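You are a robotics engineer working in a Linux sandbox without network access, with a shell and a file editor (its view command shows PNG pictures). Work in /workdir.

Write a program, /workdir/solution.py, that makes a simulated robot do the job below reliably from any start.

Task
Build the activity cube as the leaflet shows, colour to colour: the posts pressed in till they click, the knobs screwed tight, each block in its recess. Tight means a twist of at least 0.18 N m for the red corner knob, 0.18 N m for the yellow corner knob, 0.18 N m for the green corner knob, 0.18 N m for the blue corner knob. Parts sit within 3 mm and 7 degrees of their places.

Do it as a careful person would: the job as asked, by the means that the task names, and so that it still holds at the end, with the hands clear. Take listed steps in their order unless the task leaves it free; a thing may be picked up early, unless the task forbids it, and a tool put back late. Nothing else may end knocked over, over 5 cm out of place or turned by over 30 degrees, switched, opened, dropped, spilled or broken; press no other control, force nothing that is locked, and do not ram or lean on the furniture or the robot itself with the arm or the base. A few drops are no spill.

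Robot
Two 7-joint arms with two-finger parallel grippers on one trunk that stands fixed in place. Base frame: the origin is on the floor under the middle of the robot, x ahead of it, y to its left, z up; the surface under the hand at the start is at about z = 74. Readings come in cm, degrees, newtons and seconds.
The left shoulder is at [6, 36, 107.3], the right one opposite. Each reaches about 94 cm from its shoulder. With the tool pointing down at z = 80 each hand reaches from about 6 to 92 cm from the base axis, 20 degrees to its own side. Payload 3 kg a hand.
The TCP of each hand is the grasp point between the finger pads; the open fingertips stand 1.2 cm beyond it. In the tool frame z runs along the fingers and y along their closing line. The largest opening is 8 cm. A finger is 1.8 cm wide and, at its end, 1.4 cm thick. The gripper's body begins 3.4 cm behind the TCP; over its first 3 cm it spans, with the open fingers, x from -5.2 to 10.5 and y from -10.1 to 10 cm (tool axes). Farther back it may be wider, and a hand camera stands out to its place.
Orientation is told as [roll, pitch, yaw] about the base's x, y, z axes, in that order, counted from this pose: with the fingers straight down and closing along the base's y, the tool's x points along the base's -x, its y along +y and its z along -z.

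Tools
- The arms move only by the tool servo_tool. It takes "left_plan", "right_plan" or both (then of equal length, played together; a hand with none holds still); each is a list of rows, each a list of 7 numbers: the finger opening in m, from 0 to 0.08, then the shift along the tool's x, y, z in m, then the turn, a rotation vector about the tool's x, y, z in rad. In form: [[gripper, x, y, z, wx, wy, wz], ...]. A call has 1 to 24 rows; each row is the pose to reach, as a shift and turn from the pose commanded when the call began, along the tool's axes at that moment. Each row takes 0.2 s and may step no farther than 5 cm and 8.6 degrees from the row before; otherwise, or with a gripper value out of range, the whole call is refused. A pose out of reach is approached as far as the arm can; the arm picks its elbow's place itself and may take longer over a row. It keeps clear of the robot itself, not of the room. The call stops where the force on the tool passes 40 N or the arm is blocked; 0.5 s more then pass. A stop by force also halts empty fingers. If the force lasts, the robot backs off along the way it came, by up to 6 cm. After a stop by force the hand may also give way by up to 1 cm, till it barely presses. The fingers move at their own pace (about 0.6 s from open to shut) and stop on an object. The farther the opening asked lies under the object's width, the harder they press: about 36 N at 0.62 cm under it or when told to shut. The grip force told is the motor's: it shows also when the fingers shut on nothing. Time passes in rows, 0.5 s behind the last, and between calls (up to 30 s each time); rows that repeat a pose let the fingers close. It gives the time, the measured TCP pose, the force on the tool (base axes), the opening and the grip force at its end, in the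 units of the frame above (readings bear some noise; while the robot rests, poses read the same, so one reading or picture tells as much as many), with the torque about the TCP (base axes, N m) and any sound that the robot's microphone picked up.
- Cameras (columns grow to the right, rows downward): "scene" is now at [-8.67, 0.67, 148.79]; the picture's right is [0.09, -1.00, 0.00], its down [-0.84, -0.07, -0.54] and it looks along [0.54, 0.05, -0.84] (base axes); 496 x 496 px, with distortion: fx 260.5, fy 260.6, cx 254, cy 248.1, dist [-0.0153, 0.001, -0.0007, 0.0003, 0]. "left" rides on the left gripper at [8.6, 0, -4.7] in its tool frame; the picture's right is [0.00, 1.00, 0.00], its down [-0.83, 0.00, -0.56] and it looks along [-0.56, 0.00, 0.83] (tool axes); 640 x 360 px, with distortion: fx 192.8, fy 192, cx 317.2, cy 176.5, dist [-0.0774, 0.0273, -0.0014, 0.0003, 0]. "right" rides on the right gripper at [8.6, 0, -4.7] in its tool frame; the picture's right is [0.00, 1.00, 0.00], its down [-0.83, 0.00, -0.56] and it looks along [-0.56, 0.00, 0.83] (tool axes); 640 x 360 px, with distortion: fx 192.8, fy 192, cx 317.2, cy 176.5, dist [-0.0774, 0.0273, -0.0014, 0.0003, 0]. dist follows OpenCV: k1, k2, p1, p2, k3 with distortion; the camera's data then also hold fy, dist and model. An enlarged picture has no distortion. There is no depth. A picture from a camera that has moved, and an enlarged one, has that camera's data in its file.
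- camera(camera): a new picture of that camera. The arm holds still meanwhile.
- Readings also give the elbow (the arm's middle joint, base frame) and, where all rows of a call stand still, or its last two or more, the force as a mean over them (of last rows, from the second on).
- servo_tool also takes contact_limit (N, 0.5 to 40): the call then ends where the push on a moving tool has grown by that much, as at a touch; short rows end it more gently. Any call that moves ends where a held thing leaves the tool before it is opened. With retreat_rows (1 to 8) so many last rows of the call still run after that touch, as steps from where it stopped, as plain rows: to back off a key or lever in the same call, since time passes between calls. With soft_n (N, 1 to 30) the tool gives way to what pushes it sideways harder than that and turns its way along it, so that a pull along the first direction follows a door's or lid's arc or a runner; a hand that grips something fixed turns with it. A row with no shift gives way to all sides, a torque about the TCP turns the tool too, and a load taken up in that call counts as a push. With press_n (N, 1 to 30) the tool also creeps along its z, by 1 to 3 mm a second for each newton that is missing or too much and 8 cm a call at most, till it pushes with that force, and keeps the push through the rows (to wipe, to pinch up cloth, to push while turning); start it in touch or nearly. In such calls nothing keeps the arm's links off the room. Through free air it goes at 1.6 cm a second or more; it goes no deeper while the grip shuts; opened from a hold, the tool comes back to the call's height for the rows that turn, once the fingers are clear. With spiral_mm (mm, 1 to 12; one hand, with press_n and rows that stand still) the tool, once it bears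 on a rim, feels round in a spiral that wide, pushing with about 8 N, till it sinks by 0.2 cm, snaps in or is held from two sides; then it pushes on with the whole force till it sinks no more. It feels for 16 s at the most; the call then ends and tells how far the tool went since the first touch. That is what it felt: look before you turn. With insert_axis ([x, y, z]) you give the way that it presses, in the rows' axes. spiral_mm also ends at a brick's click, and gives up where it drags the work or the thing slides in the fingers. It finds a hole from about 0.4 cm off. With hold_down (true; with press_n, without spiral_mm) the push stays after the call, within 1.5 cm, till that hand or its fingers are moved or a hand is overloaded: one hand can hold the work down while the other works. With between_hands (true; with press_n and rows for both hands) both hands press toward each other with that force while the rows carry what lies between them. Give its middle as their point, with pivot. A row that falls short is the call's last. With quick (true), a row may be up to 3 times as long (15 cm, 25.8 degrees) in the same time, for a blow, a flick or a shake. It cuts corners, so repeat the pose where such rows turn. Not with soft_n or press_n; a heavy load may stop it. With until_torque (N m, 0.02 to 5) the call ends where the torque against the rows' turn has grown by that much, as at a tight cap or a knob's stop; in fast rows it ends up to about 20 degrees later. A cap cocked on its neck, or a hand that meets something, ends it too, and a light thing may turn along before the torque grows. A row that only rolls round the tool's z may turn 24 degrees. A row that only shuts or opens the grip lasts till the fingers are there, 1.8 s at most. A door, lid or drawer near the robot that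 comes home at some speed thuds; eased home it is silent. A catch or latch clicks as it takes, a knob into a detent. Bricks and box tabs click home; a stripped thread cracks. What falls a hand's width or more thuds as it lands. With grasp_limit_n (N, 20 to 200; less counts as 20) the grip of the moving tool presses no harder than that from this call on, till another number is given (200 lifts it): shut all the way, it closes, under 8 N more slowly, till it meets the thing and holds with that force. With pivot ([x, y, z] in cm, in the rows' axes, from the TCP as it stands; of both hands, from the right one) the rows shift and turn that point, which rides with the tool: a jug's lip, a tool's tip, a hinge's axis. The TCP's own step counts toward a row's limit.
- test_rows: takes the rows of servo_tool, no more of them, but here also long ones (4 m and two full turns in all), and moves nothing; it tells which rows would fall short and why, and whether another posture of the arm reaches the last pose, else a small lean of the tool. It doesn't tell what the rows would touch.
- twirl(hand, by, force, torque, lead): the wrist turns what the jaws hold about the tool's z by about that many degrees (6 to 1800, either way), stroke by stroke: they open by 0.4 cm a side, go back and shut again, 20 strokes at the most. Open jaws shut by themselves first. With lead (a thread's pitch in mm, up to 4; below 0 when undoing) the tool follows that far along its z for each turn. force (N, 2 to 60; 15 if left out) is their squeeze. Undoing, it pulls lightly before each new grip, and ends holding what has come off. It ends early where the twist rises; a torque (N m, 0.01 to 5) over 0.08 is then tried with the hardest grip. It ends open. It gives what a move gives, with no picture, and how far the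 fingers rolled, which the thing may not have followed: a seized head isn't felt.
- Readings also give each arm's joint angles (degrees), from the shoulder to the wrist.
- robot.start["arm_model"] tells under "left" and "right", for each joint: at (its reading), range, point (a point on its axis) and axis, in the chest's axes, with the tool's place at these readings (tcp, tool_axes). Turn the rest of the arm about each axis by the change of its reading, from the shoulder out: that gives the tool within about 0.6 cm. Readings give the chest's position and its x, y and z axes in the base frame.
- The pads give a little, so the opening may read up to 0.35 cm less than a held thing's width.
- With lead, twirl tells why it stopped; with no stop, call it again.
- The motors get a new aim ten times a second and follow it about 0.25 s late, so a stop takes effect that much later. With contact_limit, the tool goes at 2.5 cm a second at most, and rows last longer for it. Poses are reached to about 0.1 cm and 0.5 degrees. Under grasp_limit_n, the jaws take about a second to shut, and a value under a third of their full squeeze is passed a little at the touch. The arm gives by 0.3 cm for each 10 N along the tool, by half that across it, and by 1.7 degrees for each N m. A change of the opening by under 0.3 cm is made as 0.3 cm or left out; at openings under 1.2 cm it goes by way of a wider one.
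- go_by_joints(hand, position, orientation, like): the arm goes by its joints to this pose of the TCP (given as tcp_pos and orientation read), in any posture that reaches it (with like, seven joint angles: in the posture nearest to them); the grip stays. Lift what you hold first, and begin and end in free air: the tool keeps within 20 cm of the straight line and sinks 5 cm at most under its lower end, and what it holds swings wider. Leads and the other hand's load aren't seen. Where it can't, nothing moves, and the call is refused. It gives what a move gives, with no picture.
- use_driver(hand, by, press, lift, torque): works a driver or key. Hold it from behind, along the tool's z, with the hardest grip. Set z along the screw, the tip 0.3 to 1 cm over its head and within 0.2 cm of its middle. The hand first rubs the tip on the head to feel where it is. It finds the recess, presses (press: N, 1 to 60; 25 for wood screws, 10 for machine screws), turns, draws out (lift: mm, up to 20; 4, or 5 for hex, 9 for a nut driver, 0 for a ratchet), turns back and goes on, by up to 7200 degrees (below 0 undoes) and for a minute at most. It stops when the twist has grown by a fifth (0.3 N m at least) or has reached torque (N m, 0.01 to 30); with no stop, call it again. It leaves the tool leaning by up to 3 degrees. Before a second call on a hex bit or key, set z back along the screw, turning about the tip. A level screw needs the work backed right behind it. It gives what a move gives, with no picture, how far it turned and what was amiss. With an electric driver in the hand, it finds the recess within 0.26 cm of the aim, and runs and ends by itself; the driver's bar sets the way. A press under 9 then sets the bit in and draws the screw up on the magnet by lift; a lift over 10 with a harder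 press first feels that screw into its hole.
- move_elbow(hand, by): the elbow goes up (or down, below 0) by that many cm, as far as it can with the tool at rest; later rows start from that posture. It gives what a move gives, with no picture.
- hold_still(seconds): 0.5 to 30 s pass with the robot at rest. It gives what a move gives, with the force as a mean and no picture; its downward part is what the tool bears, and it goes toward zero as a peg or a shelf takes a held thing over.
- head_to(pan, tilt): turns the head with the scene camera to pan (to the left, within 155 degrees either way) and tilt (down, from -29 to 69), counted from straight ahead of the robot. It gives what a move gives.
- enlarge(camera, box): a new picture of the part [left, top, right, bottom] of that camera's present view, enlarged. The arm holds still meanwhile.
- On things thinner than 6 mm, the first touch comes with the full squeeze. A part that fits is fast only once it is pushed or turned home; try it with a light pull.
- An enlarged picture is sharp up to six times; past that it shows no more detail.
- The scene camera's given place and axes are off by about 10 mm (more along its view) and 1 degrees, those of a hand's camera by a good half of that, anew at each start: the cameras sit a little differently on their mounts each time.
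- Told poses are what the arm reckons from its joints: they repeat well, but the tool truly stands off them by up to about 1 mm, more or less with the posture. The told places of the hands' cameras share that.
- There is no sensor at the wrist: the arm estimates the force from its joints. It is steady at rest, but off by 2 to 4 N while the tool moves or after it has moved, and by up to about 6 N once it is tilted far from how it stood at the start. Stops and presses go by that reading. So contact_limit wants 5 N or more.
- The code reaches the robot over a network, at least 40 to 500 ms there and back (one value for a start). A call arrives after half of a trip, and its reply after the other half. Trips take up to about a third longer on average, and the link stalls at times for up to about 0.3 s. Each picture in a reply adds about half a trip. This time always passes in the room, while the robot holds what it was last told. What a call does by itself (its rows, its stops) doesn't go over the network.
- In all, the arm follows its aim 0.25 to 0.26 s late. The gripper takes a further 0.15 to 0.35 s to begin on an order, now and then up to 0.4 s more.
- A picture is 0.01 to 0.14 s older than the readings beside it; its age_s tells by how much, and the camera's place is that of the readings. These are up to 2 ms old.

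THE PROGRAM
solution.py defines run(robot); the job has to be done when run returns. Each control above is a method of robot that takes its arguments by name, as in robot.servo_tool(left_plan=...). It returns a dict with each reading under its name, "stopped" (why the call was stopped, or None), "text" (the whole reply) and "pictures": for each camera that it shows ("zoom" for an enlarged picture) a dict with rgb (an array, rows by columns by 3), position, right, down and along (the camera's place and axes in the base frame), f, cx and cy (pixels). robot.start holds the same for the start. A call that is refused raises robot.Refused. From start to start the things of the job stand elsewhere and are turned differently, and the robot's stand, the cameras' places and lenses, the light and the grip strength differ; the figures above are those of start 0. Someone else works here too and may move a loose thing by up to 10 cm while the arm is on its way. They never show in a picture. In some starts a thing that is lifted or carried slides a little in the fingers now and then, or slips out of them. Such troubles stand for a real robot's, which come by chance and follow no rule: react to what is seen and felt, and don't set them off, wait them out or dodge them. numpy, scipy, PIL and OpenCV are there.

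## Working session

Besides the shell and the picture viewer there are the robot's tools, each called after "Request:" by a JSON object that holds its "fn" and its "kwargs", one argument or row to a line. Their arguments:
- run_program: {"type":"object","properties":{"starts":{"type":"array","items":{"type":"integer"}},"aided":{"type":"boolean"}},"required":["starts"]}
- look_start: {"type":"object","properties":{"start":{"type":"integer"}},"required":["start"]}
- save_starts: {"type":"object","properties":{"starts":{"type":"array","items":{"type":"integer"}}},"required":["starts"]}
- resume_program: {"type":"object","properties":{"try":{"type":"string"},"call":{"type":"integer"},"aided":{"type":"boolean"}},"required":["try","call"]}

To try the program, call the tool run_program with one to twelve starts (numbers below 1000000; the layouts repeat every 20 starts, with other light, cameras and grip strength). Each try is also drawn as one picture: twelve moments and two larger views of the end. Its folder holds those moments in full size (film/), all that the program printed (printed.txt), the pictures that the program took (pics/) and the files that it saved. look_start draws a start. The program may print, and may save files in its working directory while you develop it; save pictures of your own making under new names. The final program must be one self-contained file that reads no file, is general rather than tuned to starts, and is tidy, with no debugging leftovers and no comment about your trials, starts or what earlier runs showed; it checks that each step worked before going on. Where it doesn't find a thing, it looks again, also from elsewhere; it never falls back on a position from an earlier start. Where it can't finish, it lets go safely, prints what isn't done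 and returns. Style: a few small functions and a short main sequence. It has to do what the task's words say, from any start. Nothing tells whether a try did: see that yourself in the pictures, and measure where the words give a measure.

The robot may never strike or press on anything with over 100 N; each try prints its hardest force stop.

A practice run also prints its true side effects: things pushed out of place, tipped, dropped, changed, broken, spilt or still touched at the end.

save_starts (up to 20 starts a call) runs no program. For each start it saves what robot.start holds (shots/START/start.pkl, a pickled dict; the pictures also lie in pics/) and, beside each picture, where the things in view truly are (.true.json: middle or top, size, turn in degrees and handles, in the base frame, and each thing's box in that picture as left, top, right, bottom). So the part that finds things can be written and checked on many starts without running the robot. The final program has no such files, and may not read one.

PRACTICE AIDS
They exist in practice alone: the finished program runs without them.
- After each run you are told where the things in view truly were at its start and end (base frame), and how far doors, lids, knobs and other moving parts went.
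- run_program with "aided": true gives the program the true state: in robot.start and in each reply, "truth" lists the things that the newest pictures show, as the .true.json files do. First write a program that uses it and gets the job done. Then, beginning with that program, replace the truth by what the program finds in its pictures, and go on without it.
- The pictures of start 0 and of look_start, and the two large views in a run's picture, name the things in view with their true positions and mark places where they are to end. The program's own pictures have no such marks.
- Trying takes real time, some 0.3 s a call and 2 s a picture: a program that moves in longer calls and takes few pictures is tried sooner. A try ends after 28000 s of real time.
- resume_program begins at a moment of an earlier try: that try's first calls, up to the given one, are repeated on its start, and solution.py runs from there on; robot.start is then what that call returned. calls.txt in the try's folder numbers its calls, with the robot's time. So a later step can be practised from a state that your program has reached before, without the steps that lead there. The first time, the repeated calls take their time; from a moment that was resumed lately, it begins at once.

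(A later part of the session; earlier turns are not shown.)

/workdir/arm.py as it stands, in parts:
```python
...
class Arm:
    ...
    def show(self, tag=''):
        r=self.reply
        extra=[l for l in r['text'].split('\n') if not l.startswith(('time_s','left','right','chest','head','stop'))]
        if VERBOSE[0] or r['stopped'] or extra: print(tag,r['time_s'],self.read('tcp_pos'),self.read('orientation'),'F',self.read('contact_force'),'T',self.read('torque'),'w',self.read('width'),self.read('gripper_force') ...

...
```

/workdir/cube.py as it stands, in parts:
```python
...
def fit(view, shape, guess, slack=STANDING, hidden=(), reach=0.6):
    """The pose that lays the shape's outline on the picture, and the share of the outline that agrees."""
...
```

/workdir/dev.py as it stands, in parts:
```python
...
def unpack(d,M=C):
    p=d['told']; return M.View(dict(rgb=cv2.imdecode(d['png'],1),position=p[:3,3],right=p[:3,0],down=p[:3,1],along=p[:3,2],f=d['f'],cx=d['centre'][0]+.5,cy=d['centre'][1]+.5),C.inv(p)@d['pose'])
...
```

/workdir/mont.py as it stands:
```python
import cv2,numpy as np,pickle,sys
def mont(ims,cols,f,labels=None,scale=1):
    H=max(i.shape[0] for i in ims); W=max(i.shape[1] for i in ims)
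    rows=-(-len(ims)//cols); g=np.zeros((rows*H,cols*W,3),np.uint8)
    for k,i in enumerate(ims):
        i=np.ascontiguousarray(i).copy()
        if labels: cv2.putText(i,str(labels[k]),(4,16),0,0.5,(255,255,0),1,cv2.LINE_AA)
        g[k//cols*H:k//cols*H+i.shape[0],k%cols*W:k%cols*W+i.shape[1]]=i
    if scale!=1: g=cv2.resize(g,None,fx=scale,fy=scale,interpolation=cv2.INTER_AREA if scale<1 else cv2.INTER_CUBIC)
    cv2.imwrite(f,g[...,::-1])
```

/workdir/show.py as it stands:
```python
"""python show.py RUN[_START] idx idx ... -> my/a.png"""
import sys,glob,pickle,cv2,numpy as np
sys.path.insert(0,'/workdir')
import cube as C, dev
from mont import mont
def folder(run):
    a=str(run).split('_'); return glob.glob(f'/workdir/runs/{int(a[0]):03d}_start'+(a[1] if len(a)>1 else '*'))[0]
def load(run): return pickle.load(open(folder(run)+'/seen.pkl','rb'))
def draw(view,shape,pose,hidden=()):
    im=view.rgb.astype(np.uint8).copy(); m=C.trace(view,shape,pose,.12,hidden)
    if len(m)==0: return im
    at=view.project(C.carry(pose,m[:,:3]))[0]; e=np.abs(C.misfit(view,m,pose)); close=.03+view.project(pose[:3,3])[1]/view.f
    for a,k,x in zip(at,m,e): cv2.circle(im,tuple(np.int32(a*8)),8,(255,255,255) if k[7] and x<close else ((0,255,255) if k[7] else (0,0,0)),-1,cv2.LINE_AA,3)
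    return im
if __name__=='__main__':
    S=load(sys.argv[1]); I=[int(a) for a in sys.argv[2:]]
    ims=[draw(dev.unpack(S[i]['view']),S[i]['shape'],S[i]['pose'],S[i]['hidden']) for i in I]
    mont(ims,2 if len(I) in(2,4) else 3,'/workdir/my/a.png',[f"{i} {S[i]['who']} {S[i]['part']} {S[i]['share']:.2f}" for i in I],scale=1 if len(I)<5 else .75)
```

View /workdir/start0/pics/000_scene.png

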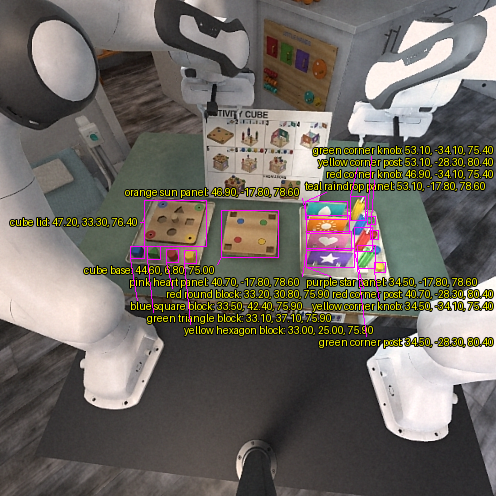

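```bash
cd /workdir; ls runs; ls shots/0 shots/0/pics; python - <<'E'
import json,glob
for s in (0,12):
    t=json.load(open(glob.glob(f'shots/{s}/pics/*scene*.true.json')[0]))
    print(s, type(t), list(t.keys()) if isinstance(t,dict) else '')
    L=t if isinstance(t,list) else t.get('things',t)
    for o in L: print('  ',json.dumps(o)[:200])
E
cat arm.py | head -5; grep -E '^ *[0-9]+ (=|!)' runs/020_start0/log.txt | tail -30 | cut -c1-220
```

```text
002_start1
003_start0
004_start0
005_start0
006_start0
006_start9
007_start9
008_start9
009_start1
010_start1
011_start1
012_start1
013_start1
014_start1
015_start1
016_start1
017_start9
018_start2
018_start9
019_start2
019_start3
020_start0
020_start1
020_start3
020_start4
020_start5
020_start6
020_start7
020_start8
021_start0
022_start0
shots/0:
pics
start.pkl

shots/0/pics:
000_left.json
000_left.png
000_left.true.json
000_right.json
000_right.png
000_right.true.json
000_scene.json
000_scene.png
000_scene.true.json
0 <class 'dict'> ['time_s', 'things']
   {"name": "cube base", "centre": [44.6, 6.8, 75.0], "size": [17.6, 17.6, 2.0], "yaw": -90.0, "tilt": 0, "foot_top_z": [74.0, 76.0], "box": [221, 210, 278, 257]}
   {"name": "orange sun panel", "centre": [46.9, -17.8, 78.6], "size": [12.2, 0.6, 8.4], "yaw": -90.0, "tilt": 0, "foot_top_z": [74.4, 82.8], "box": [306, 215, 349, 233]}
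   {"name": "purple star panel", "centre": [34.5, -17.8, 78.6], "size": [12.2, 0.6, 8.4], "yaw": -90.0, "tilt": 0, "foot_top_z": [74.4, 82.8], "box": [306, 248, 354, 267]}
   {"name": "teal raindrop panel", "centre": [53.1, -17.8, 78.6], "size": [12.2, 0.6, 8.4], "yaw": -90.0, "tilt": 0, "foot_top_z": [74.4, 82.8], "box": [305, 201, 347, 219]}
   {"name": "pink heart panel", "centre": [40.7, -17.8, 78.6], "size": [12.2, 0.6, 8.4], "yaw": -90.0, "tilt": 0, "foot_top_z": [74.4, 82.8], "box": [306, 231, 351, 250]}
   {"name": "cube lid", "centre": [47.2, 33.3, 76.4], "size": [17.6, 17.6, 4.0], "yaw": -92.0, "tilt": 0, "foot_top_z": [74.4, 78.4], "box": [144, 200, 206, 246]}
   {"name": "red round block", "centre": [33.2, 30.8, 75.9], "size": [2.9, 2.9, 3.0], "yaw": -92.0, "tilt": 0, "foot_top_z": [74.4, 77.4], "box": [166, 249, 178, 262]}
   {"name": "blue square block", "centre": [33.5, 42.4, 75.9], "size": [2.7, 2.7, 3.0], "yaw": -92.0, "tilt": 0, "foot_top_z": [74.4, 77.4], "box": [130, 246, 144, 258]}
   {"name": "green triangle block", "centre": [33.1, 37.1, 75.9], "size": [3.2, 3.6, 3.0], "yaw": -62.0, "tilt": 0, "foot_top_z": [74.4, 77.4], "box": [147, 246, 160, 259]}
   {"name": "yellow hexagon block", "centre": [33.0, 25.0, 75.9], "size": [2.9, 3.3, 3.0], "yaw": -92.0, "tilt": 0, "foot_top_z": [74.4, 77.4], "box": [184, 250, 196, 263]}
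   {"name": "red corner post", "centre": [40.7, -28.3, 80.4], "size": [2.2, 2.2, 12.1], "yaw": -90.0, "tilt": 0, "foot_top_z": [74.4, 86.5], "box": [354, 227, 372, 251]}
   {"name": "red corner knob", "centre": [46.9, -34.1, 75.4], "size": [2.7, 2.7, 2.0], "yaw": -135.0, "tilt": 0, "foot_top_z": [74.4, 76.4], "box": [370, 230, 378, 239]}
   {"name": "yellow corner post", "centre": [53.1, -28.3, 80.4], "size": [2.2, 2.2, 12.1], "yaw": -90.0, "tilt": 0, "foot_top_z": [74.4, 86.5], "box": [350, 196, 365, 220]}
   {"name": "yellow corner knob", "centre": [34.5, -34.1, 75.4], "size": [2.7, 2.7, 2.0], "yaw": -135.0, "tilt": 0, "foot_top_z": [74.4, 76.4], "box": [374, 262, 385, 272]}
   {"name": "green corner post", "centre": [34.5, -28.3, 80.4], "size": [2.2, 2.2, 12.1], "yaw": -90.0, "tilt": 0, "foot_top_z": [74.4, 86.5], "box": [357, 245, 375, 268]}
   {"name": "green corner knob", "centre": [53.1, -34.1, 75.4], "size": [2.7, 2.7, 2.0], "yaw": -135.0, "tilt": 0, "foot_top_z": [74.4, 76.4], "box": [367, 216, 375, 224]}
12 <class 'dict'> ['time_s', 'things']
   {"name": "cube base", "centre": [51.9, -2.8, 75.0], "size": [17.6, 17.6, 2.0], "yaw": -90.0, "tilt": 0, "foot_top_z": [74.0, 76.0], "box": [234, 213, 274, 247]}
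   {"name": "orange sun panel", "centre": [53.9, -24.8, 78.6], "size": [12.2, 0.6, 8.4], "yaw": -90.0, "tilt": 0, "foot_top_z": [74.4, 82.8], "box": [287, 211, 317, 225]}
   {"name": "purple star panel", "centre": [41.5, -24.8, 78.6], "size": [12.2, 0.6, 8.4], "yaw": -90.0, "tilt": 0, "foot_top_z": [74.4, 82.8], "box": [292, 233, 324, 247]}
   {"name": "teal raindrop panel", "centre": [60.1, -24.8, 78.6], "size": [12.2, 0.6, 8.4], "yaw": -90.0, "tilt": 0, "foot_top_z": [74.4, 82.8], "box": [286, 200, 314, 216]}
   {"name": "pink heart panel", "centre": [47.7, -24.8, 78.6], "size": [12.2, 0.6, 8.4], "yaw": -90.0, "tilt": 0, "foot_top_z": [74.4, 82.8], "box": [289, 221, 320, 236]}
   {"name": "cube lid", "centre": [54.4, 23.7, 76.4], "size": [17.6, 17.6, 4.0], "yaw": -90.0, "tilt": 0, "foot_top_z": [74.4, 78.4], "box": [175, 213, 216, 246]}
   {"name": "red round block", "centre": [40.5, 20.8, 75.9], "size": [2.9, 2.9, 3.0], "yaw": -90.0, "tilt": 0, "foot_top_z": [74.4, 77.4], "box": [196, 247, 205, 257]}
   {"name": "blue square block", "centre": [40.5, 32.4, 75.9], "size": [2.7, 2.7, 3.0], "yaw": -90.0, "tilt": 0, "foot_top_z": [74.4, 77.4], "box": [168, 249, 177, 258]}
   {"name": "green triangle block", "centre": [40.3, 27.1, 75.9], "size": [3.2, 3.6, 3.0], "yaw": -60.0, "tilt": 0, "foot_top_z": [74.4, 77.4], "box": [181, 247, 191, 257]}
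   {"name": "yellow hexagon block", "centre": [40.5, 15.0, 75.9], "size": [2.9, 3.3, 3.0], "yaw": -90.0, "tilt": 0, "foot_top_z": [74.4, 77.4], "box": [210, 246, 217, 257]}
   {"name": "red corner post", "centre": [47.7, -35.3, 80.4], "size": [2.2, 2.2, 12.1], "yaw": -90.0, "tilt": 0, "foot_top_z": [74.4, 86.5], "box": [323, 214, 335, 233]}
   {"name": "red corner knob", "centre": [53.9, -41.1, 75.4], "size": [2.7, 2.7, 2.0], "yaw": -135.0, "tilt": 0, "foot_top_z": [74.4, 76.4]}
   {"name": "yellow corner post", "centre": [60.1, -35.3, 80.4], "size": [2.2, 2.2, 12.1], "yaw": -90.0, "tilt": 0, "foot_top_z": [74.4, 86.5], "box": [317, 194, 327, 213]}
   {"name": "yellow corner knob", "centre": [41.5, -41.1, 75.4], "size": [2.7, 2.7, 2.0], "yaw": -135.0, "tilt": 0, "foot_top_z": [74.4, 76.4], "box": [339, 239, 346, 246]}
   {"name": "green corner post", "centre": [41.5, -35.3, 80.4], "size": [2.2, 2.2, 12.1], "yaw": -90.0, "tilt": 0, "foot_top_z": [74.4, 86.5], "box": [326, 226, 339, 245]}
   {"name": "green corner knob", "centre": [60.1, -41.1, 75.4], "size": [2.7, 2.7, 2.0], "yaw": -135.0, "tilt": 0, "foot_top_z": [74.4, 76.4]}
from vis import *
DOWN = np.diag([-1.0, 1.0, -1.0, 1.0])
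def tool(x, y, z, yaw=0.0, pitch=0.0, roll=0.0):
    return frame(x, y, z, yaw, pitch, roll) @ DOWN

 734 =  green knob call 380
 767 =  placed green knob [ 0.03 -0.05  0.7   0.01 -0.45 -0.08] held [ 0.    0.02  0.07 -0.01 -1.65 -0.04]
 833 ! r twirl {'by': 1800, 'lead': 1.25, 'torque': 0.3} [51.3, 0.02, 87.86] [-1.4, -0.3, -100.1] F [-0.5, -1.2, -1.7] w 4.13  ['fingers rolled: 1000.0', 'strokes: 7']
 897 ! r twirl {'by': 1800, 'lead': 1.25, 'torque': 0.3} [51.22, -0.01, 87.66] [-1.3, 0.3, -100.4] F [-0.7, 0.4, -0.9] w 4.1  ['fingers rolled: 900.0', 'strokes: 6']
 948 ! r twirl {'by': 1800, 'lead': 1.25, 'torque': 0.3} [51.15, -0.05, 87.59] [0.3, 1.1, 1.4] F [-0.9, 0.2, -0.6] w 4.06 the twist at the wrist rose to the torque asked for ['fingers rolled: 433.0', 'strokes: 5']
 952 =  check green knob (array([-0.67, -0.26,  0.57, -2.11, -1.39,  2.79]), 0.38461538461538464)
 952 =  yellow knob call 410
 966 !! setback: it is no longer where it was
 968 =  yellow knob call 422
1003 =  placed yellow knob [-0.04  0.01  0.69  0.02 -0.26 -0.13] held [ 0.01  0.02  0.34 -0.02 -1.26 -0.03]
1067 ! r twirl {'by': 1800, 'lead': 1.25, 'torque': 0.3} [37.61, 0.05, 88.11] [0.0, 0.6, -50.2] F [-1.0, 0.4, -0.2] w 4.13  ['fingers rolled: 950.0', 'strokes: 6']
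1131 ! r twirl {'by': 1800, 'lead': 1.25, 'torque': 0.3} [37.65, 0.06, 87.76] [0.4, 0.2, -50.8] F [0.5, -0.4, -1.1] w 4.1  ['fingers rolled: 900.0', 'strokes: 6']
1180 ! r twirl {'by': 1800, 'lead': 1.25, 'torque': 0.3} [37.66, 0.06, 87.59] [0.7, -0.4, 11.0] F [0.2, -0.9, -2.1] w 4.13 the twist at the wrist rose to the torque asked for ['fingers rolled: 472.0', 'strokes: 5']
1184 =  check yellow knob (array([-0.73, -0.26,  0.56, -2.16, -1.75,  0.97]), 0.36904761904761907)
1184 =  red knob call 454
1223 =  placed red knob [ 0.    0.07  0.72  0.32  0.18 -0.01] held [-0.    0.03  0.39 -0.02 -1.32 -0.06]
1286 ! r twirl {'by': 1800, 'lead': 1.25, 'torque': 0.3} [37.63, 13.69, 88.26] [-0.1, 0.5, -40.3] F [0.8, 0.1, -1.3] w 4.1  ['fingers rolled: 940.0', 'strokes: 6']
1349 ! r twirl {'by': 1800, 'lead': 1.25, 'torque': 0.3} [37.36, 13.58, 87.9] [0.0, 0.6, -40.8] F [-1.5, -0.3, -0.3] w 4.06  ['fingers rolled: 900.0', 'strokes: 6']
1421 ! r twirl {'by': 1800, 'lead': 1.25, 'torque': 0.3} [37.32, 13.63, 87.67] [0.5, -0.4, 69.7] F [0.1, 0.3, -0.8] w 4.0  ['fingers rolled: 610.0', 'strokes: 8']
1450 ! r twirl {'by': 1800, 'lead': 1.25, 'torque': 0.3} [37.3, 13.64, 87.67] [0.4, -0.1, 34.0] F [-0.7, 0.2, -1.8] w 4.1 the twist at the wrist rose to the torque asked for ['fingers rolled: 217.0', 'strokes: 4']
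1454 =  check red knob (array([ -0.28,  -0.23,   0.45,  -0.37,  -0.16, -16.26]), 0.43636363636363634)
1454 =  yellow block call 490
1472 !! setback: the place is out of reach
1474 =  yellow block call 506
1490 !! setback: the fingers met something beside it
1492 =  yellow block call 521
1509 !! setback: the place is out of reach
1511 =  yellow block call 537
1527 !! setback: the place is out of reach
1527 !! Stopped, as the place is out of reach. Not done: yellow block, green block, blue block, red block
```

```bash
cd /workdir; cat > solution.py <<'E'
import sys; sys.path.insert(0,'/workdir')
from dev import run
E
cat > my/rescore.py <<'E'
import sys; sys.path.insert(0,'/workdir')
import numpy as np, cube as C, dev, show, collections, pickle
R=collections.defaultdict(list)
for run in sys.argv[1:]:
    S=show.load(run)
    for i,e in enumerate(S):
        if e['who'] in ('survey',): continue
        v=dev.unpack(e['view'])
        p,s=C.fit(v,e['shape'],e['guess'],e['slack'] if e['slack'] is not None else C.STANDING,e['hidden'],0.5 if e['who']=='in_hand' else 0.6)
        R[e['who'],e['part'].split()[-1] if e['part'] else ''].append((round(s,2),run,i))
for k in sorted(R):
    a=sorted(R[k]); s=[x[0] for x in a]
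    print(k,len(a),'pct',np.percentile(s,[10,25,50,75,100]).round(2),'low',a[:6])
E
time python my/rescore.py 19_2 20_0 20_1 20_3 20_4 20_5 20_6 20_7 20_8
```

```text
('check', 'block') 16 pct [0.96 0.98 0.99 1.   1.  ] low [(0.79, '20_7', 206), (0.96, '19_2', 190), (0.97, '20_4', 198), (0.97, '20_7', 230), (0.98, '19_2', 232), (0.98, '20_6', 208)]
('check', 'knob') 59 pct [0.32 0.34 0.39 0.47 0.85] low [(0.29, '20_0', 185), (0.29, '20_0', 186), (0.29, '20_6', 142), (0.3, '20_7', 164), (0.31, '19_2', 174), (0.32, '19_2', 161)]
('check', 'lid') 5 pct [0.95 0.96 0.98 0.99 0.99] low [(0.95, '20_4', 122), (0.96, '20_0', 122), (0.98, '20_6', 130), (0.99, '19_2', 120), (0.99, '20_7', 124)]
('check', 'panel') 22 pct [0.66 0.76 0.88 0.94 0.98] low [(0.64, '20_0', 98), (0.65, '20_0', 73), (0.65, '20_0', 74), (0.74, '19_2', 108), (0.75, '20_0', 72), (0.75, '20_4', 74)]
('check', 'post') 28 pct [0.95 0.96 0.98 0.98 1.  ] low [(0.89, '20_7', 38), (0.89, '20_8', 37), (0.95, '20_5', 37), (0.95, '20_8', 49), (0.96, '19_2', 60), (0.96, '20_0', 48)]
('in_hand', 'block') 26 pct [0.82 0.85 0.94 0.98 1.  ] low [(0.69, '19_2', 186), (0.73, '19_2', 188), (0.82, '20_6', 218), (0.83, '19_2', 230), (0.83, '20_6', 206), (0.84, '19_2', 228)]
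('in_hand', 'knob') 20 pct [0.84 0.87 0.91 0.94 0.99] low [(0.82, '20_0', 168), (0.84, '19_2', 158), (0.84, '20_4', 132), (0.86, '19_2', 172), (0.87, '20_4', 146), (0.87, '20_6', 154)]
('in_hand', 'lid') 5 pct [0.89 0.9  0.92 0.93 0.93] low [(0.88, '20_4', 120), (0.9, '20_7', 122), (0.92, '20_0', 120), (0.93, '19_2', 118), (0.93, '20_6', 128)]
('in_hand', 'panel') 20 pct [0.85 0.9  0.94 0.97 1.  ] low [(0.77, '20_6', 96), (0.83, '20_0', 84), (0.85, '20_0', 96), (0.86, '20_4', 84), (0.88, '20_4', 96), (0.91, '19_2', 106)]
('in_hand', 'post') 35 pct [0.85 0.89 0.9  0.93 0.96] low [(0.62, '20_3', 23), (0.75, '20_3', 27), (0.83, '20_3', 29), (0.84, '20_5', 59), (0.87, '20_0', 46), (0.87, '20_4', 22)]
('inspect', 'block') 23 pct [0.19 0.96 1.   1.   1.  ] low [(0.0, '20_4', 184), (0.0, '20_4', 185), (0.0, '20_4', 186), (0.93, '20_6', 215), (0.95, '19_2', 183), (0.95, '20_6', 201)]
('inspect', 'knob') 22 pct [0.84 0.89 0.92 0.95 0.97] low [(0.71, '20_0', 157), (0.76, '20_6', 173), (0.84, '20_4', 143), (0.87, '20_6', 165), (0.87, '20_7', 159), (0.89, '20_6', 151)]
('inspect', 'lid') 5 pct [0.97 0.98 0.98 0.99 0.99] low [(0.97, '20_4', 118), (0.98, '20_6', 126), (0.98, '20_7', 120), (0.99, '19_2', 116), (0.99, '20_0', 118)]
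('inspect', 'panel') 23 pct [0.67 0.75 0.78 0.83 0.88] low [(0.16, '20_4', 69), (0.66, '20_4', 67), (0.66, '20_4', 68), (0.72, '20_7', 71), (0.74, '19_2', 67), (0.75, '20_0', 67)]
('inspect', 'post') 33 pct [0.64 0.9  0.94 0.98 1.  ] low [(0.56, '20_1', 27), (0.57, '20_1', 43), (0.59, '20_1', 19), (0.61, '20_1', 35), (0.77, '20_6', 55), (0.88, '20_8', 56)]
('pick', 'block') 20 pct [0.99 1.   1.   1.   1.  ] low [(0.98, '19_2', 226), (0.99, '20_4', 206), (0.99, '20_6', 216), (0.99, '20_7', 202), (1.0, '19_2', 184), (1.0, '19_2', 198)]
('pick', 'knob') 22 pct [0.56 0.86 0.95 0.96 1.  ] low [(0.0, '20_0', 158), (0.0, '20_6', 166), (0.54, '20_6', 174), (0.69, '20_0', 166), (0.83, '20_7', 160), (0.85, '20_4', 144)]
('pick', 'lid') 5 pct [0.98 0.99 0.99 1.   1.  ] low [(0.98, '20_0', 119), (0.99, '20_4', 119), (0.99, '20_7', 121), (1.0, '19_2', 117), (1.0, '20_6', 127)]
('pick', 'panel') 21 pct [0.67 0.72 0.78 0.9  1.  ] low [(0.65, '19_2', 68), (0.65, '20_7', 108), (0.67, '20_4', 106), (0.68, '19_2', 104), (0.7, '20_0', 106), (0.72, '20_6', 106)]
('pick', 'post') 33 pct [0.63 0.99 1.   1.   1.  ] low [(0.47, '20_1', 20), (0.51, '20_1', 28), (0.52, '20_1', 36), (0.54, '20_1', 44), (0.97, '20_0', 44), (0.98, '20_4', 44)]
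('track', '') 12 pct [1. 1. 1. 1. 1.] low [(1.0, '19_2', 12), (1.0, '20_0', 12), (1.0, '20_1', 12), (1.0, '20_3', 12), (1.0, '20_3', 13), (1.0, '20_4', 12)]
('track', 'block') 42 pct [0.89 0.91 0.94 0.96 0.98] low [(0.87, '20_7', 215), (0.88, '19_2', 213), (0.89, '19_2', 227), (0.89, '20_4', 231), (0.89, '20_4', 233), (0.89, '20_6', 221)]
('track', 'knob') 40 pct [0.89 0.91 0.94 0.96 0.99] low [(0.85, '20_7', 163), (0.86, '19_2', 129), (0.87, '20_6', 139), (0.88, '20_4', 131), (0.89, '20_7', 177), (0.9, '19_2', 131)]
('track', 'lid') 10 pct [0.94 0.94 0.96 0.98 1.  ] low [(0.94, '20_4', 111), (0.94, '20_6', 119), (0.94, '20_7', 113), (0.95, '20_4', 121), (0.96, '20_0', 121), (0.97, '19_2', 109)]
('track', 'panel') 40 pct [0.94 0.95 0.96 0.98 0.99] low [(0.92, '20_7', 109), (0.93, '20_6', 71), (0.94, '19_2', 105), (0.94, '20_0', 95), (0.94, '20_6', 95), (0.94, '20_7', 97)]
('track', 'post') 63 pct [0.92 0.94 0.96 0.99 1.  ] low [(0.9, '20_0', 45), (0.9, '20_4', 45), (0.91, '19_2', 57), (0.91, '20_7', 47), (0.92, '20_6', 57), (0.92, '20_7', 61)]
real	1m31.861s
user	1m31.029s
sys	0m1.024s
```

```bash
cd /workdir; python show.py 20_1 19 20 27 28 && cp my/a.png my/b.png; python show.py 20_6 173 174 165 166; grep -E '^ *[0-9]+ (=|!|  fit)' runs/020_start4/log.txt | grep -B3 -A8 ' 184 ' | cut -c1-200
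```

```text
1510   fit survey 181 [ 55.19 -10.06  74.4  -19.09] d [ 0.34  0.23  0.    0.    0.   -4.09] 0.71
1510   fit survey 182 [46.74 18.76 74.4  -3.87] d [ -0.07  -0.02   0.     0.     0.   -18.87] 0.94
1510   fit survey 183 [55.01 -9.99 74.4   4.16] d [0.21 0.21 0.   0.   0.   4.16] 0.64
1516   fit inspect 184 [ 64.23 -11.97  74.4  -91.58] d [ 0. -0.  0.  0.  0. -0.] 0.0
1516   fit inspect 185 [  65.03   -8.57   74.4  -106.58] d [0. 0. 0. 0. 0. 0.] 0.0
1516   fit inspect 186 [  62.43  -13.37   74.4  -106.58] d [0. 0. 0. 0. 0. 0.] 0.0
1525   fit survey 187 [ 62.02 -10.96  74.4  -44.46] d [ 0.13 -0.1   0.    0.    0.    0.54] 0.69
1525   fit survey 188 [ 55.14 -10.08  74.4    6.1 ] d [0.34 0.12 0.   0.   0.   6.1 ] 0.64
1525   fit survey 189 [ 55.14 -10.08  74.4    6.1 ] d [0.34 0.12 0.   0.   0.   6.1 ] 0.64
1525   fit survey 190 [ 54.76  -9.97  74.4  -30.09] d [-0.05  0.01  0.    0.    0.   -0.09] 0.5
1525   fit survey 191 [46.78 18.86 74.4   5.23] d [-0.01  0.06  0.    0.    0.   -9.77] 1.0
1525   fit survey 192 [ 55.14 -10.08  74.4    6.1 ] d [0.34 0.12 0.   0.   0.   6.1 ] 0.64
```

View /workdir/my/b.png

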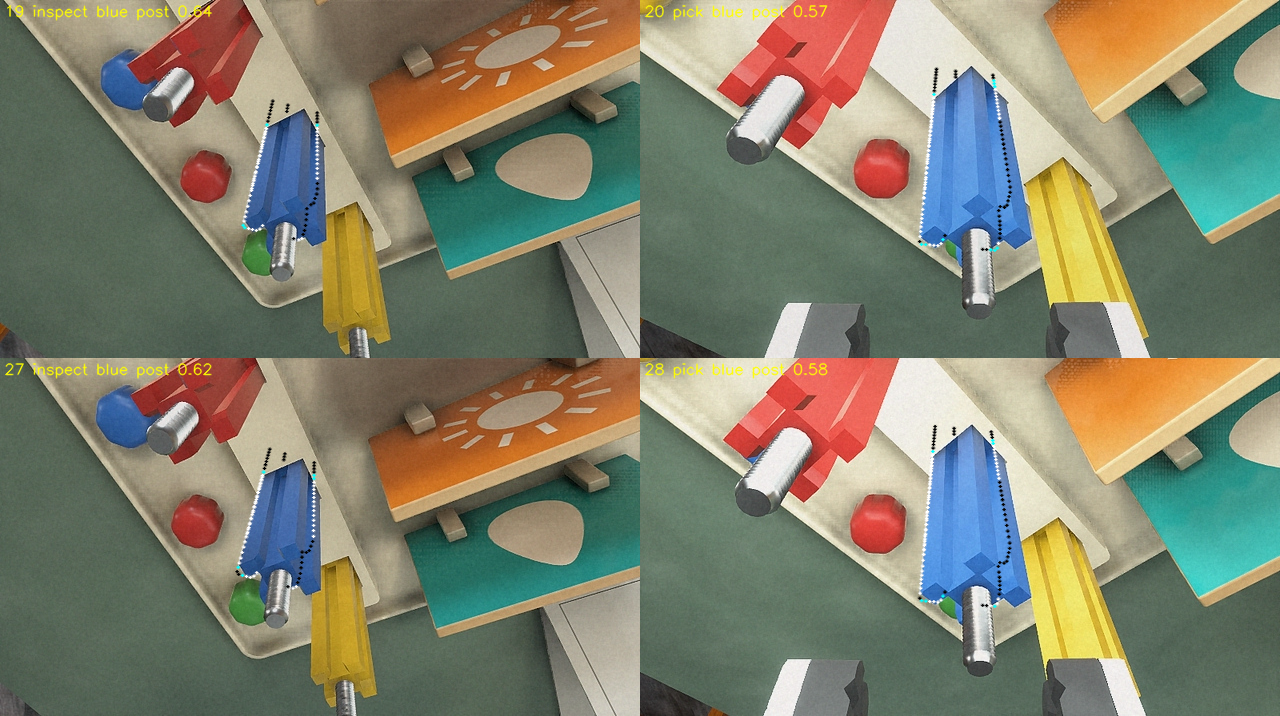

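View /workdir/my/a.png

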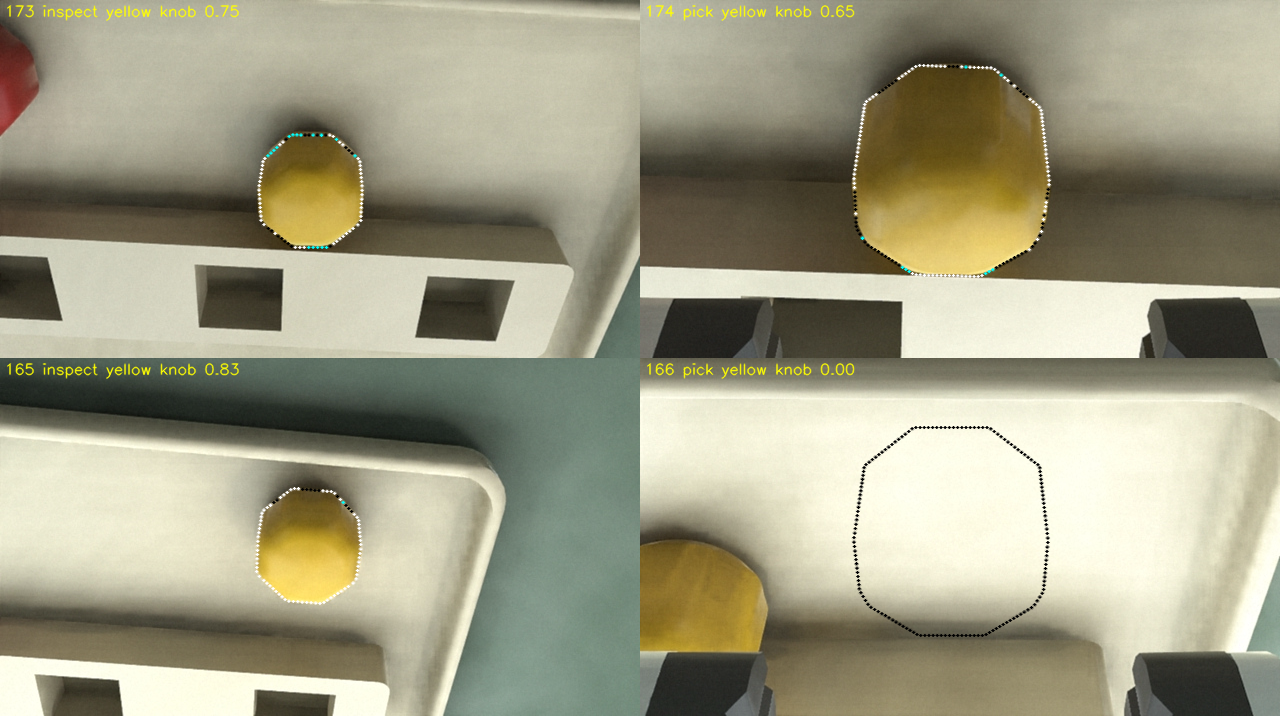

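```bash
cd /workdir; grep -B7 -A4 'left the tool' runs/020_start6/log.txt | cut -c1-230; echo; grep -l 'left the tool' runs/*/log.txt runs/*/printed.txt runs/*/calls.txt 2>/dev/null; grep -h -B3 'left the tool' runs/01[0-3]*/printed.txt | cut -c1-250; ls runs/020_start6; head -5 runs/020_start6/calls.txt | cut -c1-300
```

```text
 465   r servo  [60.95, -24.9, 84.45] [-0.1, -0.2, 89.9] F [-1.2, 1.0, 0.6] w 2.3  
 466   r servo  [60.84, -24.9, 84.44] [-0.1, -0.2, 89.9] F [-0.3, 0.2, 0.8] w 2.3  
 467   r servo  [60.94, -24.89, 84.34] [-0.1, -0.2, 89.9] F [0.2, 0.9, 1.8] w 2.3  
 469   r servo  [60.82, -24.89, 84.44] [-0.1, -0.2, 89.9] F [1.2, 1.5, 1.6] w 2.3  
 471 . r servo {'contact_limit': 10} [60.91, -24.86, 81.91] [-0.1, -0.2, 89.9] F [1.1, -0.8, 1.1] w 2.3  
 473   r servo  [60.9, -24.85, 81.92] [-0.1, 0.3, 89.9] F [0.9, -0.2, 0.3] w 0.59  
 475   r servo  [60.83, -24.88, 84.87] [-0.1, 0.3, 89.9] F [-0.3, 1.4, -0.5] w 0.59  
 476 ! r servo  [60.89, -24.93, 94.58] [-0.1, 0.3, 89.9] F [-1.0, 0.7, 2.1] w 0.0 stopped in row 4 (right hand): the held thing left the tool 
 476 !! setback: it slipped out of the fingers
 478   r servo  [60.89, -24.92, 94.61] [-0.1, 0.3, 89.9] F [-1.8, -0.2, 1.7] w 1.4  
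 478 =  orange panel call 309
 479   r servo  [60.88, -24.93, 100.0] [-0.2, 0.3, 89.9] F [1.2, -1.1, -1.5] w 1.4  

runs/020_start6/log.txt
runs/010_start1/printed.txt
runs/011_start1/printed.txt
find [ 55.715 -21.223  74.4     0.      0.     -5.609] 0.68
servo_tool 347.8 [55.64, -21.04, 82.31] [-0.2, 0.1, 84.4] F [0.0, -0.8, 1.2] T [0.24, 0.08, -0.05] w 2.63 0.1  
servo_tool 349.8 [55.65, -21.05, 82.31] [0.3, 0.1, 84.4] F [0.1, 0.9, 0.7] T [0.08, 0.14, -0.07] w 0.52 37.9  
servo_tool 351.8 [55.75, -21.05, 85.31] [0.3, 0.1, 84.5] F [1.7, -1.0, 1.7] T [0.24, 0.27, -0.08] w 0.0 27.3 stopped in row 6 (right hand): the held thing left the tool; the commanded pose is now the measured one 
--
find [ 56.757 -20.983  74.4     0.      0.      0.326] 0.63
servo_tool 368.0 [56.7, -20.98, 81.95] [0.0, -0.1, 90.5] F [-0.5, -0.6, 1.0] T [0.16, -0.02, 0.0] w 2.6 0.1  
servo_tool 370.0 [56.7, -20.98, 81.96] [0.0, -0.1, 90.5] F [-0.3, -0.6, 1.0] T [0.19, -0.01, 0.04] w 0.6 38.0  
servo_tool 371.9 [56.72, -20.96, 84.87] [0.0, -0.1, 90.5] F [1.7, -0.2, 0.7] T [0.08, 0.21, -0.07] w 0.0 29.3 stopped in row 6 (right hand): the held thing left the tool; the commanded pose is now the measured one 
calls.txt
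film
film.png
log.txt
pics
printed.txt
seen.pkl
solution.py
states.pkl
1 1.1 s head_to
2 1.4 s camera
3 4.5 s servo_tool
4 5.5 s go_by_joints
5 7.8 s servo_tool
```

```bash
cd /workdir; for s in 0 3 4 6 7; do echo start $s; grep -E 'placed' runs/020_start$s/log.txt | cut -c1-170; done; grep -E 'snap' runs/020_start*/log.txt | cut -c1-200
```

```text
start 0
 119 =  placed blue post [ 0.06  0.06  0.12  0.1  -0.14 -0.02] held [-0.    0.03 -0.01  0.2  -0.34  0.  ]
 162 =  placed green post [ 0.07  0.01  0.12 -0.11 -0.32 -0.04] held [-0.    0.03  0.01  0.31 -0.12 -0.  ]
 203 =  placed yellow post [ 0.02  0.02  0.15 -0.17 -0.16  0.16] held [ 0.    0.03 -0.01  0.07 -0.26  0.03]
 252 =  placed red post [-0.04  0.02  0.15  0.    0.19 -0.03] held [ 0.    0.03  0.   -0.   -0.21  0.03]
 310 =  placed pink panel [-0.04  0.04  0.01  0.01  0.37  0.23] held [ 0.02  0.02  0.06  0.02  0.69 -0.14]
 361 =  placed teal panel [ 0.05  0.01  0.01 -0.29  0.21 -0.06] held [ 0.01  0.02  0.01 -0.01  0.89 -0.05]
 413 =  placed purple panel [ 0.01  0.07 -0.   -0.55  0.01  0.3 ] held [ 0.01  0.02  0.04 -0.01  1.05 -0.02]
 464 =  placed orange panel [ 0.03  0.05 -0.06 -0.3   0.    0.03] held [ 0.02  0.    0.1  -0.    0.5  -0.15]
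 518 =  placed lid [ 0.02 -0.04 -0.03  0.01 -0.37  0.33] held [ 0.01 -0.2   0.03 -0.01  0.13  0.29]
 554 =  placed blue knob [ 0.03  0.05  0.75  0.02 -0.3  -0.3 ] held [ 0.01  0.03  0.49 -0.02 -1.1  -0.06]
 767 =  placed green knob [ 0.03 -0.05  0.7   0.01 -0.45 -0.08] held [ 0.    0.02  0.07 -0.01 -1.65 -0.04]
1003 =  placed yellow knob [-0.04  0.01  0.69  0.02 -0.26 -0.13] held [ 0.01  0.02  0.34 -0.02 -1.26 -0.03]
1223 =  placed red knob [ 0.    0.07  0.72  0.32  0.18 -0.01] held [-0.    0.03  0.39 -0.02 -1.32 -0.06]
start 3
start 4
 121 =  placed blue post [ 0.01  0.04  0.13  0.07 -0.05  0.01] held [ 0.    0.04 -0.02  0.03  0.05 -0.05]
 170 =  placed green post [-0.02  0.01  0.12 -0.45 -0.06 -0.38] held [-0.    0.04 -0.03  0.05  0.04  0.02]
 215 =  placed yellow post [0.06 0.02 0.16 0.14 0.13 0.12] held [ 0.    0.04 -0.01  0.06  0.13  0.06]
 261 =  placed red post [ 0.   -0.02  0.15  0.29  0.08 -0.01] held [ 0.01  0.04 -0.02  0.01  0.08  0.03]
 313 =  placed pink panel [ 0.    0.12 -0.05  0.05 -0.09 -0.02] held [ 0.    0.04  0.06 -0.11  0.15 -0.2 ]
 363 =  placed teal panel [-0.02  0.07 -0.08 -0.1   0.19 -0.13] held [-0.    0.04  0.04 -0.09  0.   -0.09]
 416 =  placed purple panel [ 0.01  0.03 -0.09  0.02  0.07 -0.13] held [-0.    0.04  0.05 -0.07  0.08 -0.07]
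 466 =  placed orange panel [-0.01  0.05 -0.04 -0.3  -0.1  -0.01] held [ 0.01  0.02  0.05 -0.1  -0.1  -0.14]
 518 =  placed lid [-0.05 -0.07 -0.06 -0.21  0.01  0.16] held [-0.03  0.03  0.05 -0.09  0.01  0.02]
 563 =  placed blue knob [ 0.04  0.02  0.71 -0.22  0.22 -0.43] held [ 0.01  0.05  0.02  0.02 -2.08 -0.03]
 782 =  placed green knob [-0.03 -0.02  0.73  0.02 -0.32 -0.31] held [ 0.    0.04  0.03 -0.02 -1.92 -0.04]
1000 =  placed yellow knob [ 0.05  0.01  0.66  0.03  0.26 -0.52] held [ 0.01  0.04  0.27 -0.03 -1.44 -0.04]
1283 =  placed red knob [-0.02  0.04  0.73  0.15 -0.04 -0.02] held [ 0.    0.04 -0.   -0.05 -1.34  0.01]
1563 =  placed yellow block [-0.03  0.05  0.01  0.02 -0.2  -0.12] held [-0.    0.03  0.2  -0.03 -0.5   0.02]
1606 =  placed green block [-0.02  0.03  0.01  0.22  0.04  0.09] held [-0.    0.02  0.    0.06 -0.32  0.  ]
1647 =  placed blue block [ 0.01  0.09 -0.01  0.12 -0.09 -0.04] held [-0.    0.02  0.7  -0.02  0.91  0.06]
1698 =  placed red block [ 0.01  0.02 -0.01 -0.08 -0.07 -0.13] held [ 0.06  0.03  0.   -0.02 -0.17  0.  ]
start 6
 125 =  placed blue post [ 0.06  0.03  0.12 -0.14 -0.11  0.06] held [ 0.01 -0.05 -0.03 -0.66  0.19  0.07]
 171 =  placed green post [0.07 0.05 0.15 0.12 0.03 0.05] held [-0.   -0.04 -0.05 -0.72 -0.07 -0.  ]
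 221 =  placed yellow post [ 0.   -0.01 -0.06 -0.37 -0.07  0.07] held [-0.   -0.04  0.2  -0.03 -0.97 -0.03]
 280 =  placed red post [ 0.04  0.03 -0.09  0.41 -0.06  0.26] held [-0.02 -0.04  0.18 -0.01 -0.76  0.05]
 333 =  placed pink panel [-0.02  0.05 -0.04  0.09  0.08 -0.33] held [ 0.01 -0.04  0.05 -0.08  0.21  0.09]
 388 =  placed teal panel [ 0.05 -0.03 -0.03 -0.15 -0.16  0.03] held [ 0.01 -0.04  0.03 -0.14  0.15  0.09]
 443 =  placed purple panel [-0.03  0.04 -0.09  0.05  0.33  0.02] held [ 0.   -0.04  0.09 -0.13  0.05  0.07]
 520 =  placed orange panel [ 0.05  0.03  0.07 -0.34 -0.05 -0.18] held [ 0.01 -0.04 -0.03 -0.05  0.34  0.09]
 573 =  placed lid [ 0.05  0.   -0.04 -0.11  0.12 -0.17] held [-0.03 -0.12  0.02  0.21  0.12 -0.04]
 616 =  placed blue knob [ 0.05  0.01  0.72  0.32 -0.07  0.07] held [ 0.01 -0.05  0.06 -0.02 -3.27  0.01]
 849 =  placed green knob [-0.03 -0.06  0.74 -0.1  -0.11 -0.33] held [ 0.   -0.05  0.02  0.   -2.41  0.06]
1077 =  placed yellow knob [-0.03 -0.01  0.72 -0.03 -0.37 -0.12] held [ 0.01 -0.05  0.03  0.03 -3.27  0.02]
1296 =  placed red knob [ 0.06  0.04  0.72  0.   -0.04 -0.06] held [ 0.   -0.05  0.04 -0.   -3.34  0.01]
1530 =  placed yellow block [-0.04 -0.16 -0.04 -0.04 -0.12 -0.55] held [-0.   -0.13  0.    0.04 -0.12 -0.02]
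1594 =  placed green block [-0.05 -0.24  0.13  0.44 -0.09 -0.15] held [-0.17 -0.14  0.25  0.09  2.56 -0.  ]
1646 =  placed blue block [ 0.   -0.21 -0.03 -0.18  0.33  0.22] held [ 0.02 -0.12  0.05  0.08  0.33 -0.06]
1702 =  placed red block [-0.1   0.03 -0.01 -0.23  0.3  -0.21] held [ 0.06 -0.11  0.01  0.23  0.7  -0.01]
start 7
 128 =  placed blue post [ 0.06  0.08 -0.12  0.13 -0.14  0.14] held [-0.    0.06  0.24  0.67 -1.24 -0.06]
 203 =  placed green post [-0.03  0.   -0.2  -0.39 -0.26 -0.32] held [-0.01  0.07  0.25  0.09 -1.57 -0.04]
 256 =  placed yellow post [ 0.06  0.01 -0.07 -0.03  0.05  0.06] held [-0.01  0.07  0.23  0.03 -1.15  0.03]
 312 =  placed red post [ 0.03  0.03 -0.16 -0.12 -0.2  -0.05] held [-0.01  0.08  0.26  0.02 -2.6  -0.05]
 371 =  placed pink panel [-0.02  0.11 -0.08  0.04 -0.29  0.15] held [-0.01  0.07  0.06 -0.01 -0.44  0.06]
 426 =  placed teal panel [-0.01  0.   -0.06  0.22 -0.04 -0.08] held [-0.01  0.07  0.1  -0.06 -0.72  0.04]
 475 =  placed purple panel [-0.04  0.08 -0.06  0.43 -0.01 -0.07] held [-0.01  0.08  0.08 -0.09 -0.43  0.01]
 525 =  placed orange panel [-0.02 -0.   -0.04 -0.33  0.07  0.37] held [-0.01  0.07  0.07 -0.07 -0.27  0.01]
 583 =  placed lid [ 0.01 -0.04 -0.03 -0.16 -0.1  -0.1 ] held [-0.04  0.09  0.03  0.06  0.1  -0.08]
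 624 =  placed blue knob [-0.03  0.05  0.79  0.3   0.1  -0.08] held [-0.    0.07 -0.02  0.   -2.1  -0.02]
 841 =  placed green knob [ 0.05 -0.02  0.79  0.2   0.08 -0.37] held [-0.01  0.07 -0.03 -0.   -1.82 -0.02]
1104 =  placed yellow knob [-0.06 -0.03  0.78  0.01  0.04  0.02] held [-0.01  0.08 -0.04 -0.01 -1.76 -0.02]
1315 =  placed red knob [-0.04  0.01  0.82  0.08 -0.05 -0.26] held [-0.01  0.08 -0.06  0.02 -1.75 -0.02]
1538 =  placed yellow block [-0.03  0.14 -0.01 -0.15  0.06  0.23] held [-0.03  0.09  0.02 -0.25  0.06  0.07]
1579 =  placed green block [-0.02  0.03  0.03  0.31 -0.14 -0.04] held [-0.    0.09 -0.03 -0.06 -0.51  0.1 ]
1620 =  placed blue block [ 0.    0.11  0.05 -0.03  0.01 -0.16] held [-0.01  0.09  0.01 -0.06  0.21  0.09]
1663 =  placed red block [ 0.03  0.01  0.06 -0.2   0.02  0.21] held [ 0.01  0.09 -0.   -0.    0.52 -0.  ]
runs/020_start0/log.txt: 122 ! r servo {'press_n': 17} [51.31, 13.67, 83.98] [0.3, 0.3, -0.1] F [-6.1, -6.8, 18.0] w 2.18  ['heard: snap']
runs/020_start0/log.txt: 164 ! r servo {'press_n': 12} [51.35, 0.05, 83.91] [0.2, -0.1, -0.1] F [-2.0, -0.8, 10.2] w 2.18  ['heard: snap']
runs/020_start0/log.txt: 208 ! r servo {'press_n': 22} [37.75, 0.12, 83.91] [0.0, -0.2, 0.1] F [-8.3, -6.5, 21.9] w 2.21  ['heard: snap']
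runs/020_start0/log.txt: 256 ! r servo {'press_n': 22} [37.63, 13.69, 83.97] [0.2, 0.3, -0.1] F [-5.2, -7.4, 20.6] w 2.21  ['heard: snap']
runs/020_start4/log.txt: 128 ! r servo {'press_n': 26} [66.05, 4.05, 83.89] [0.2, -0.7, 0.0] F [-6.4, -4.2, 25.8] w 2.2  ['heard: snap']
runs/020_start4/log.txt: 174 ! r servo {'press_n': 17} [65.92, -9.55, 83.94] [-0.2, -0.2, -0.3] F [-6.2, -2.4, 15.7] w 2.2  ['heard: snap']
runs/020_start4/log.txt: 220 ! r servo {'press_n': 22} [52.31, -9.44, 83.95] [0.2, -0.6, -0.1] F [-6.5, -3.1, 21.0] w 2.2  ['heard: snap']
runs/020_start4/log.txt: 266 ! r servo {'press_n': 22} [52.4, 4.19, 83.9] [0.3, -0.1, -0.2] F [-5.8, -4.6, 21.9] w 2.2  ['heard: snap']
runs/020_start5/log.txt: 152 ! r servo {'press_n': 17} [61.25, 18.2, 83.94] [-0.1, -0.2, 0.4] F [-2.5, -4.3, 13.9] w 2.2  ['heard: snap']
runs/020_start5/log.txt: 208 ! r servo {'press_n': 22} [61.41, 4.57, 83.84] [-0.1, -0.3, 0.7] F [-5.7, -6.0, 21.5] w 2.2  ['heard: snap']
runs/020_start5/log.txt: 262 ! r servo {'press_n': 22} [47.85, 4.46, 83.92] [0.1, -0.4, 0.5] F [-5.1, -4.4, 20.3] w 2.2  ['heard: snap']
runs/020_start5/log.txt: 319 ! r servo {'press_n': 22} [47.65, 18.09, 83.89] [0.2, 0.1, 0.6] F [-6.8, -8.4, 22.6] w 2.2  ['heard: snap']
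runs/020_start6/log.txt: 128 ! r servo {'press_n': 17} [65.55, 8.09, 83.97] [-0.6, -0.3, 6.0] F [-1.0, -4.4, 16.6] w 2.18  ['heard: snap']
runs/020_start6/log.txt: 180 ! r servo {'press_n': 30} [66.93, -5.44, 83.95] [-0.9, -0.1, 6.1] F [-5.3, -2.5, 28.7] w 2.15  ['heard: snap']
runs/020_start6/log.txt: 226 ! r servo {'press_n': 22} [53.52, -6.88, 83.89] [-0.2, 0.4, 6.1] F [-4.9, -3.0, 19.6] w 2.18  ['heard: snap']
runs/020_start6/log.txt: 283 ! r servo {'press_n': 17} [52.05, 6.62, 83.92] [0.3, 0.6, 6.4] F [-3.5, -1.9, 15.3] w 2.18  ['heard: snap']
runs/020_start7/log.txt: 130 ! r servo {'press_n': 12} [64.11, 12.31, 83.98] [0.8, 0.6, 24.5] F [-1.5, -3.3, 10.5] w 2.18  ['heard: snap']
runs/020_start7/log.txt: 208 ! r servo {'press_n': 22} [69.65, -0.05, 83.86] [-0.1, 1.2, 24.1] F [-0.1, -7.5, 20.8] w 2.21  ['heard: snap']
runs/020_start7/log.txt: 260 ! r servo {'press_n': 17} [57.23, -5.63, 83.9] [0.0, 0.8, 24.0] F [-7.9, -3.8, 17.9] w 2.21  ['heard: snap']
runs/020_start7/log.txt: 317 ! r servo {'press_n': 22} [51.76, 6.83, 83.89] [-0.1, 2.1, 24.0] F [-4.2, -4.4, 22.4] w 2.21  ['heard: snap']
runs/020_start8/log.txt: 129 ! r servo {'press_n': 22} [65.19, 14.45, 83.97] [-0.4, -0.2, -5.4] F [-6.5, -5.6, 21.2] w 2.19  ['heard: snap']
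runs/020_start8/log.txt: 172 ! r servo {'press_n': 17} [63.9, 0.92, 83.96] [0.0, 0.0, -5.2] F [-6.0, -3.2, 16.3] w 2.2  ['heard: snap']
runs/020_start8/log.txt: 221 ! r servo {'press_n': 22} [50.32, 2.21, 83.87] [-0.2, -0.4, -5.6] F [-4.7, -5.2, 22.0] w 2.19  ['heard: snap']
runs/020_start8/log.txt: 260 ! r servo {'press_n': 12} [51.65, 15.75, 83.92] [0.0, -0.2, -5.6] F [-2.1, -4.9, 12.0] w 2.2  ['heard: snap']
```

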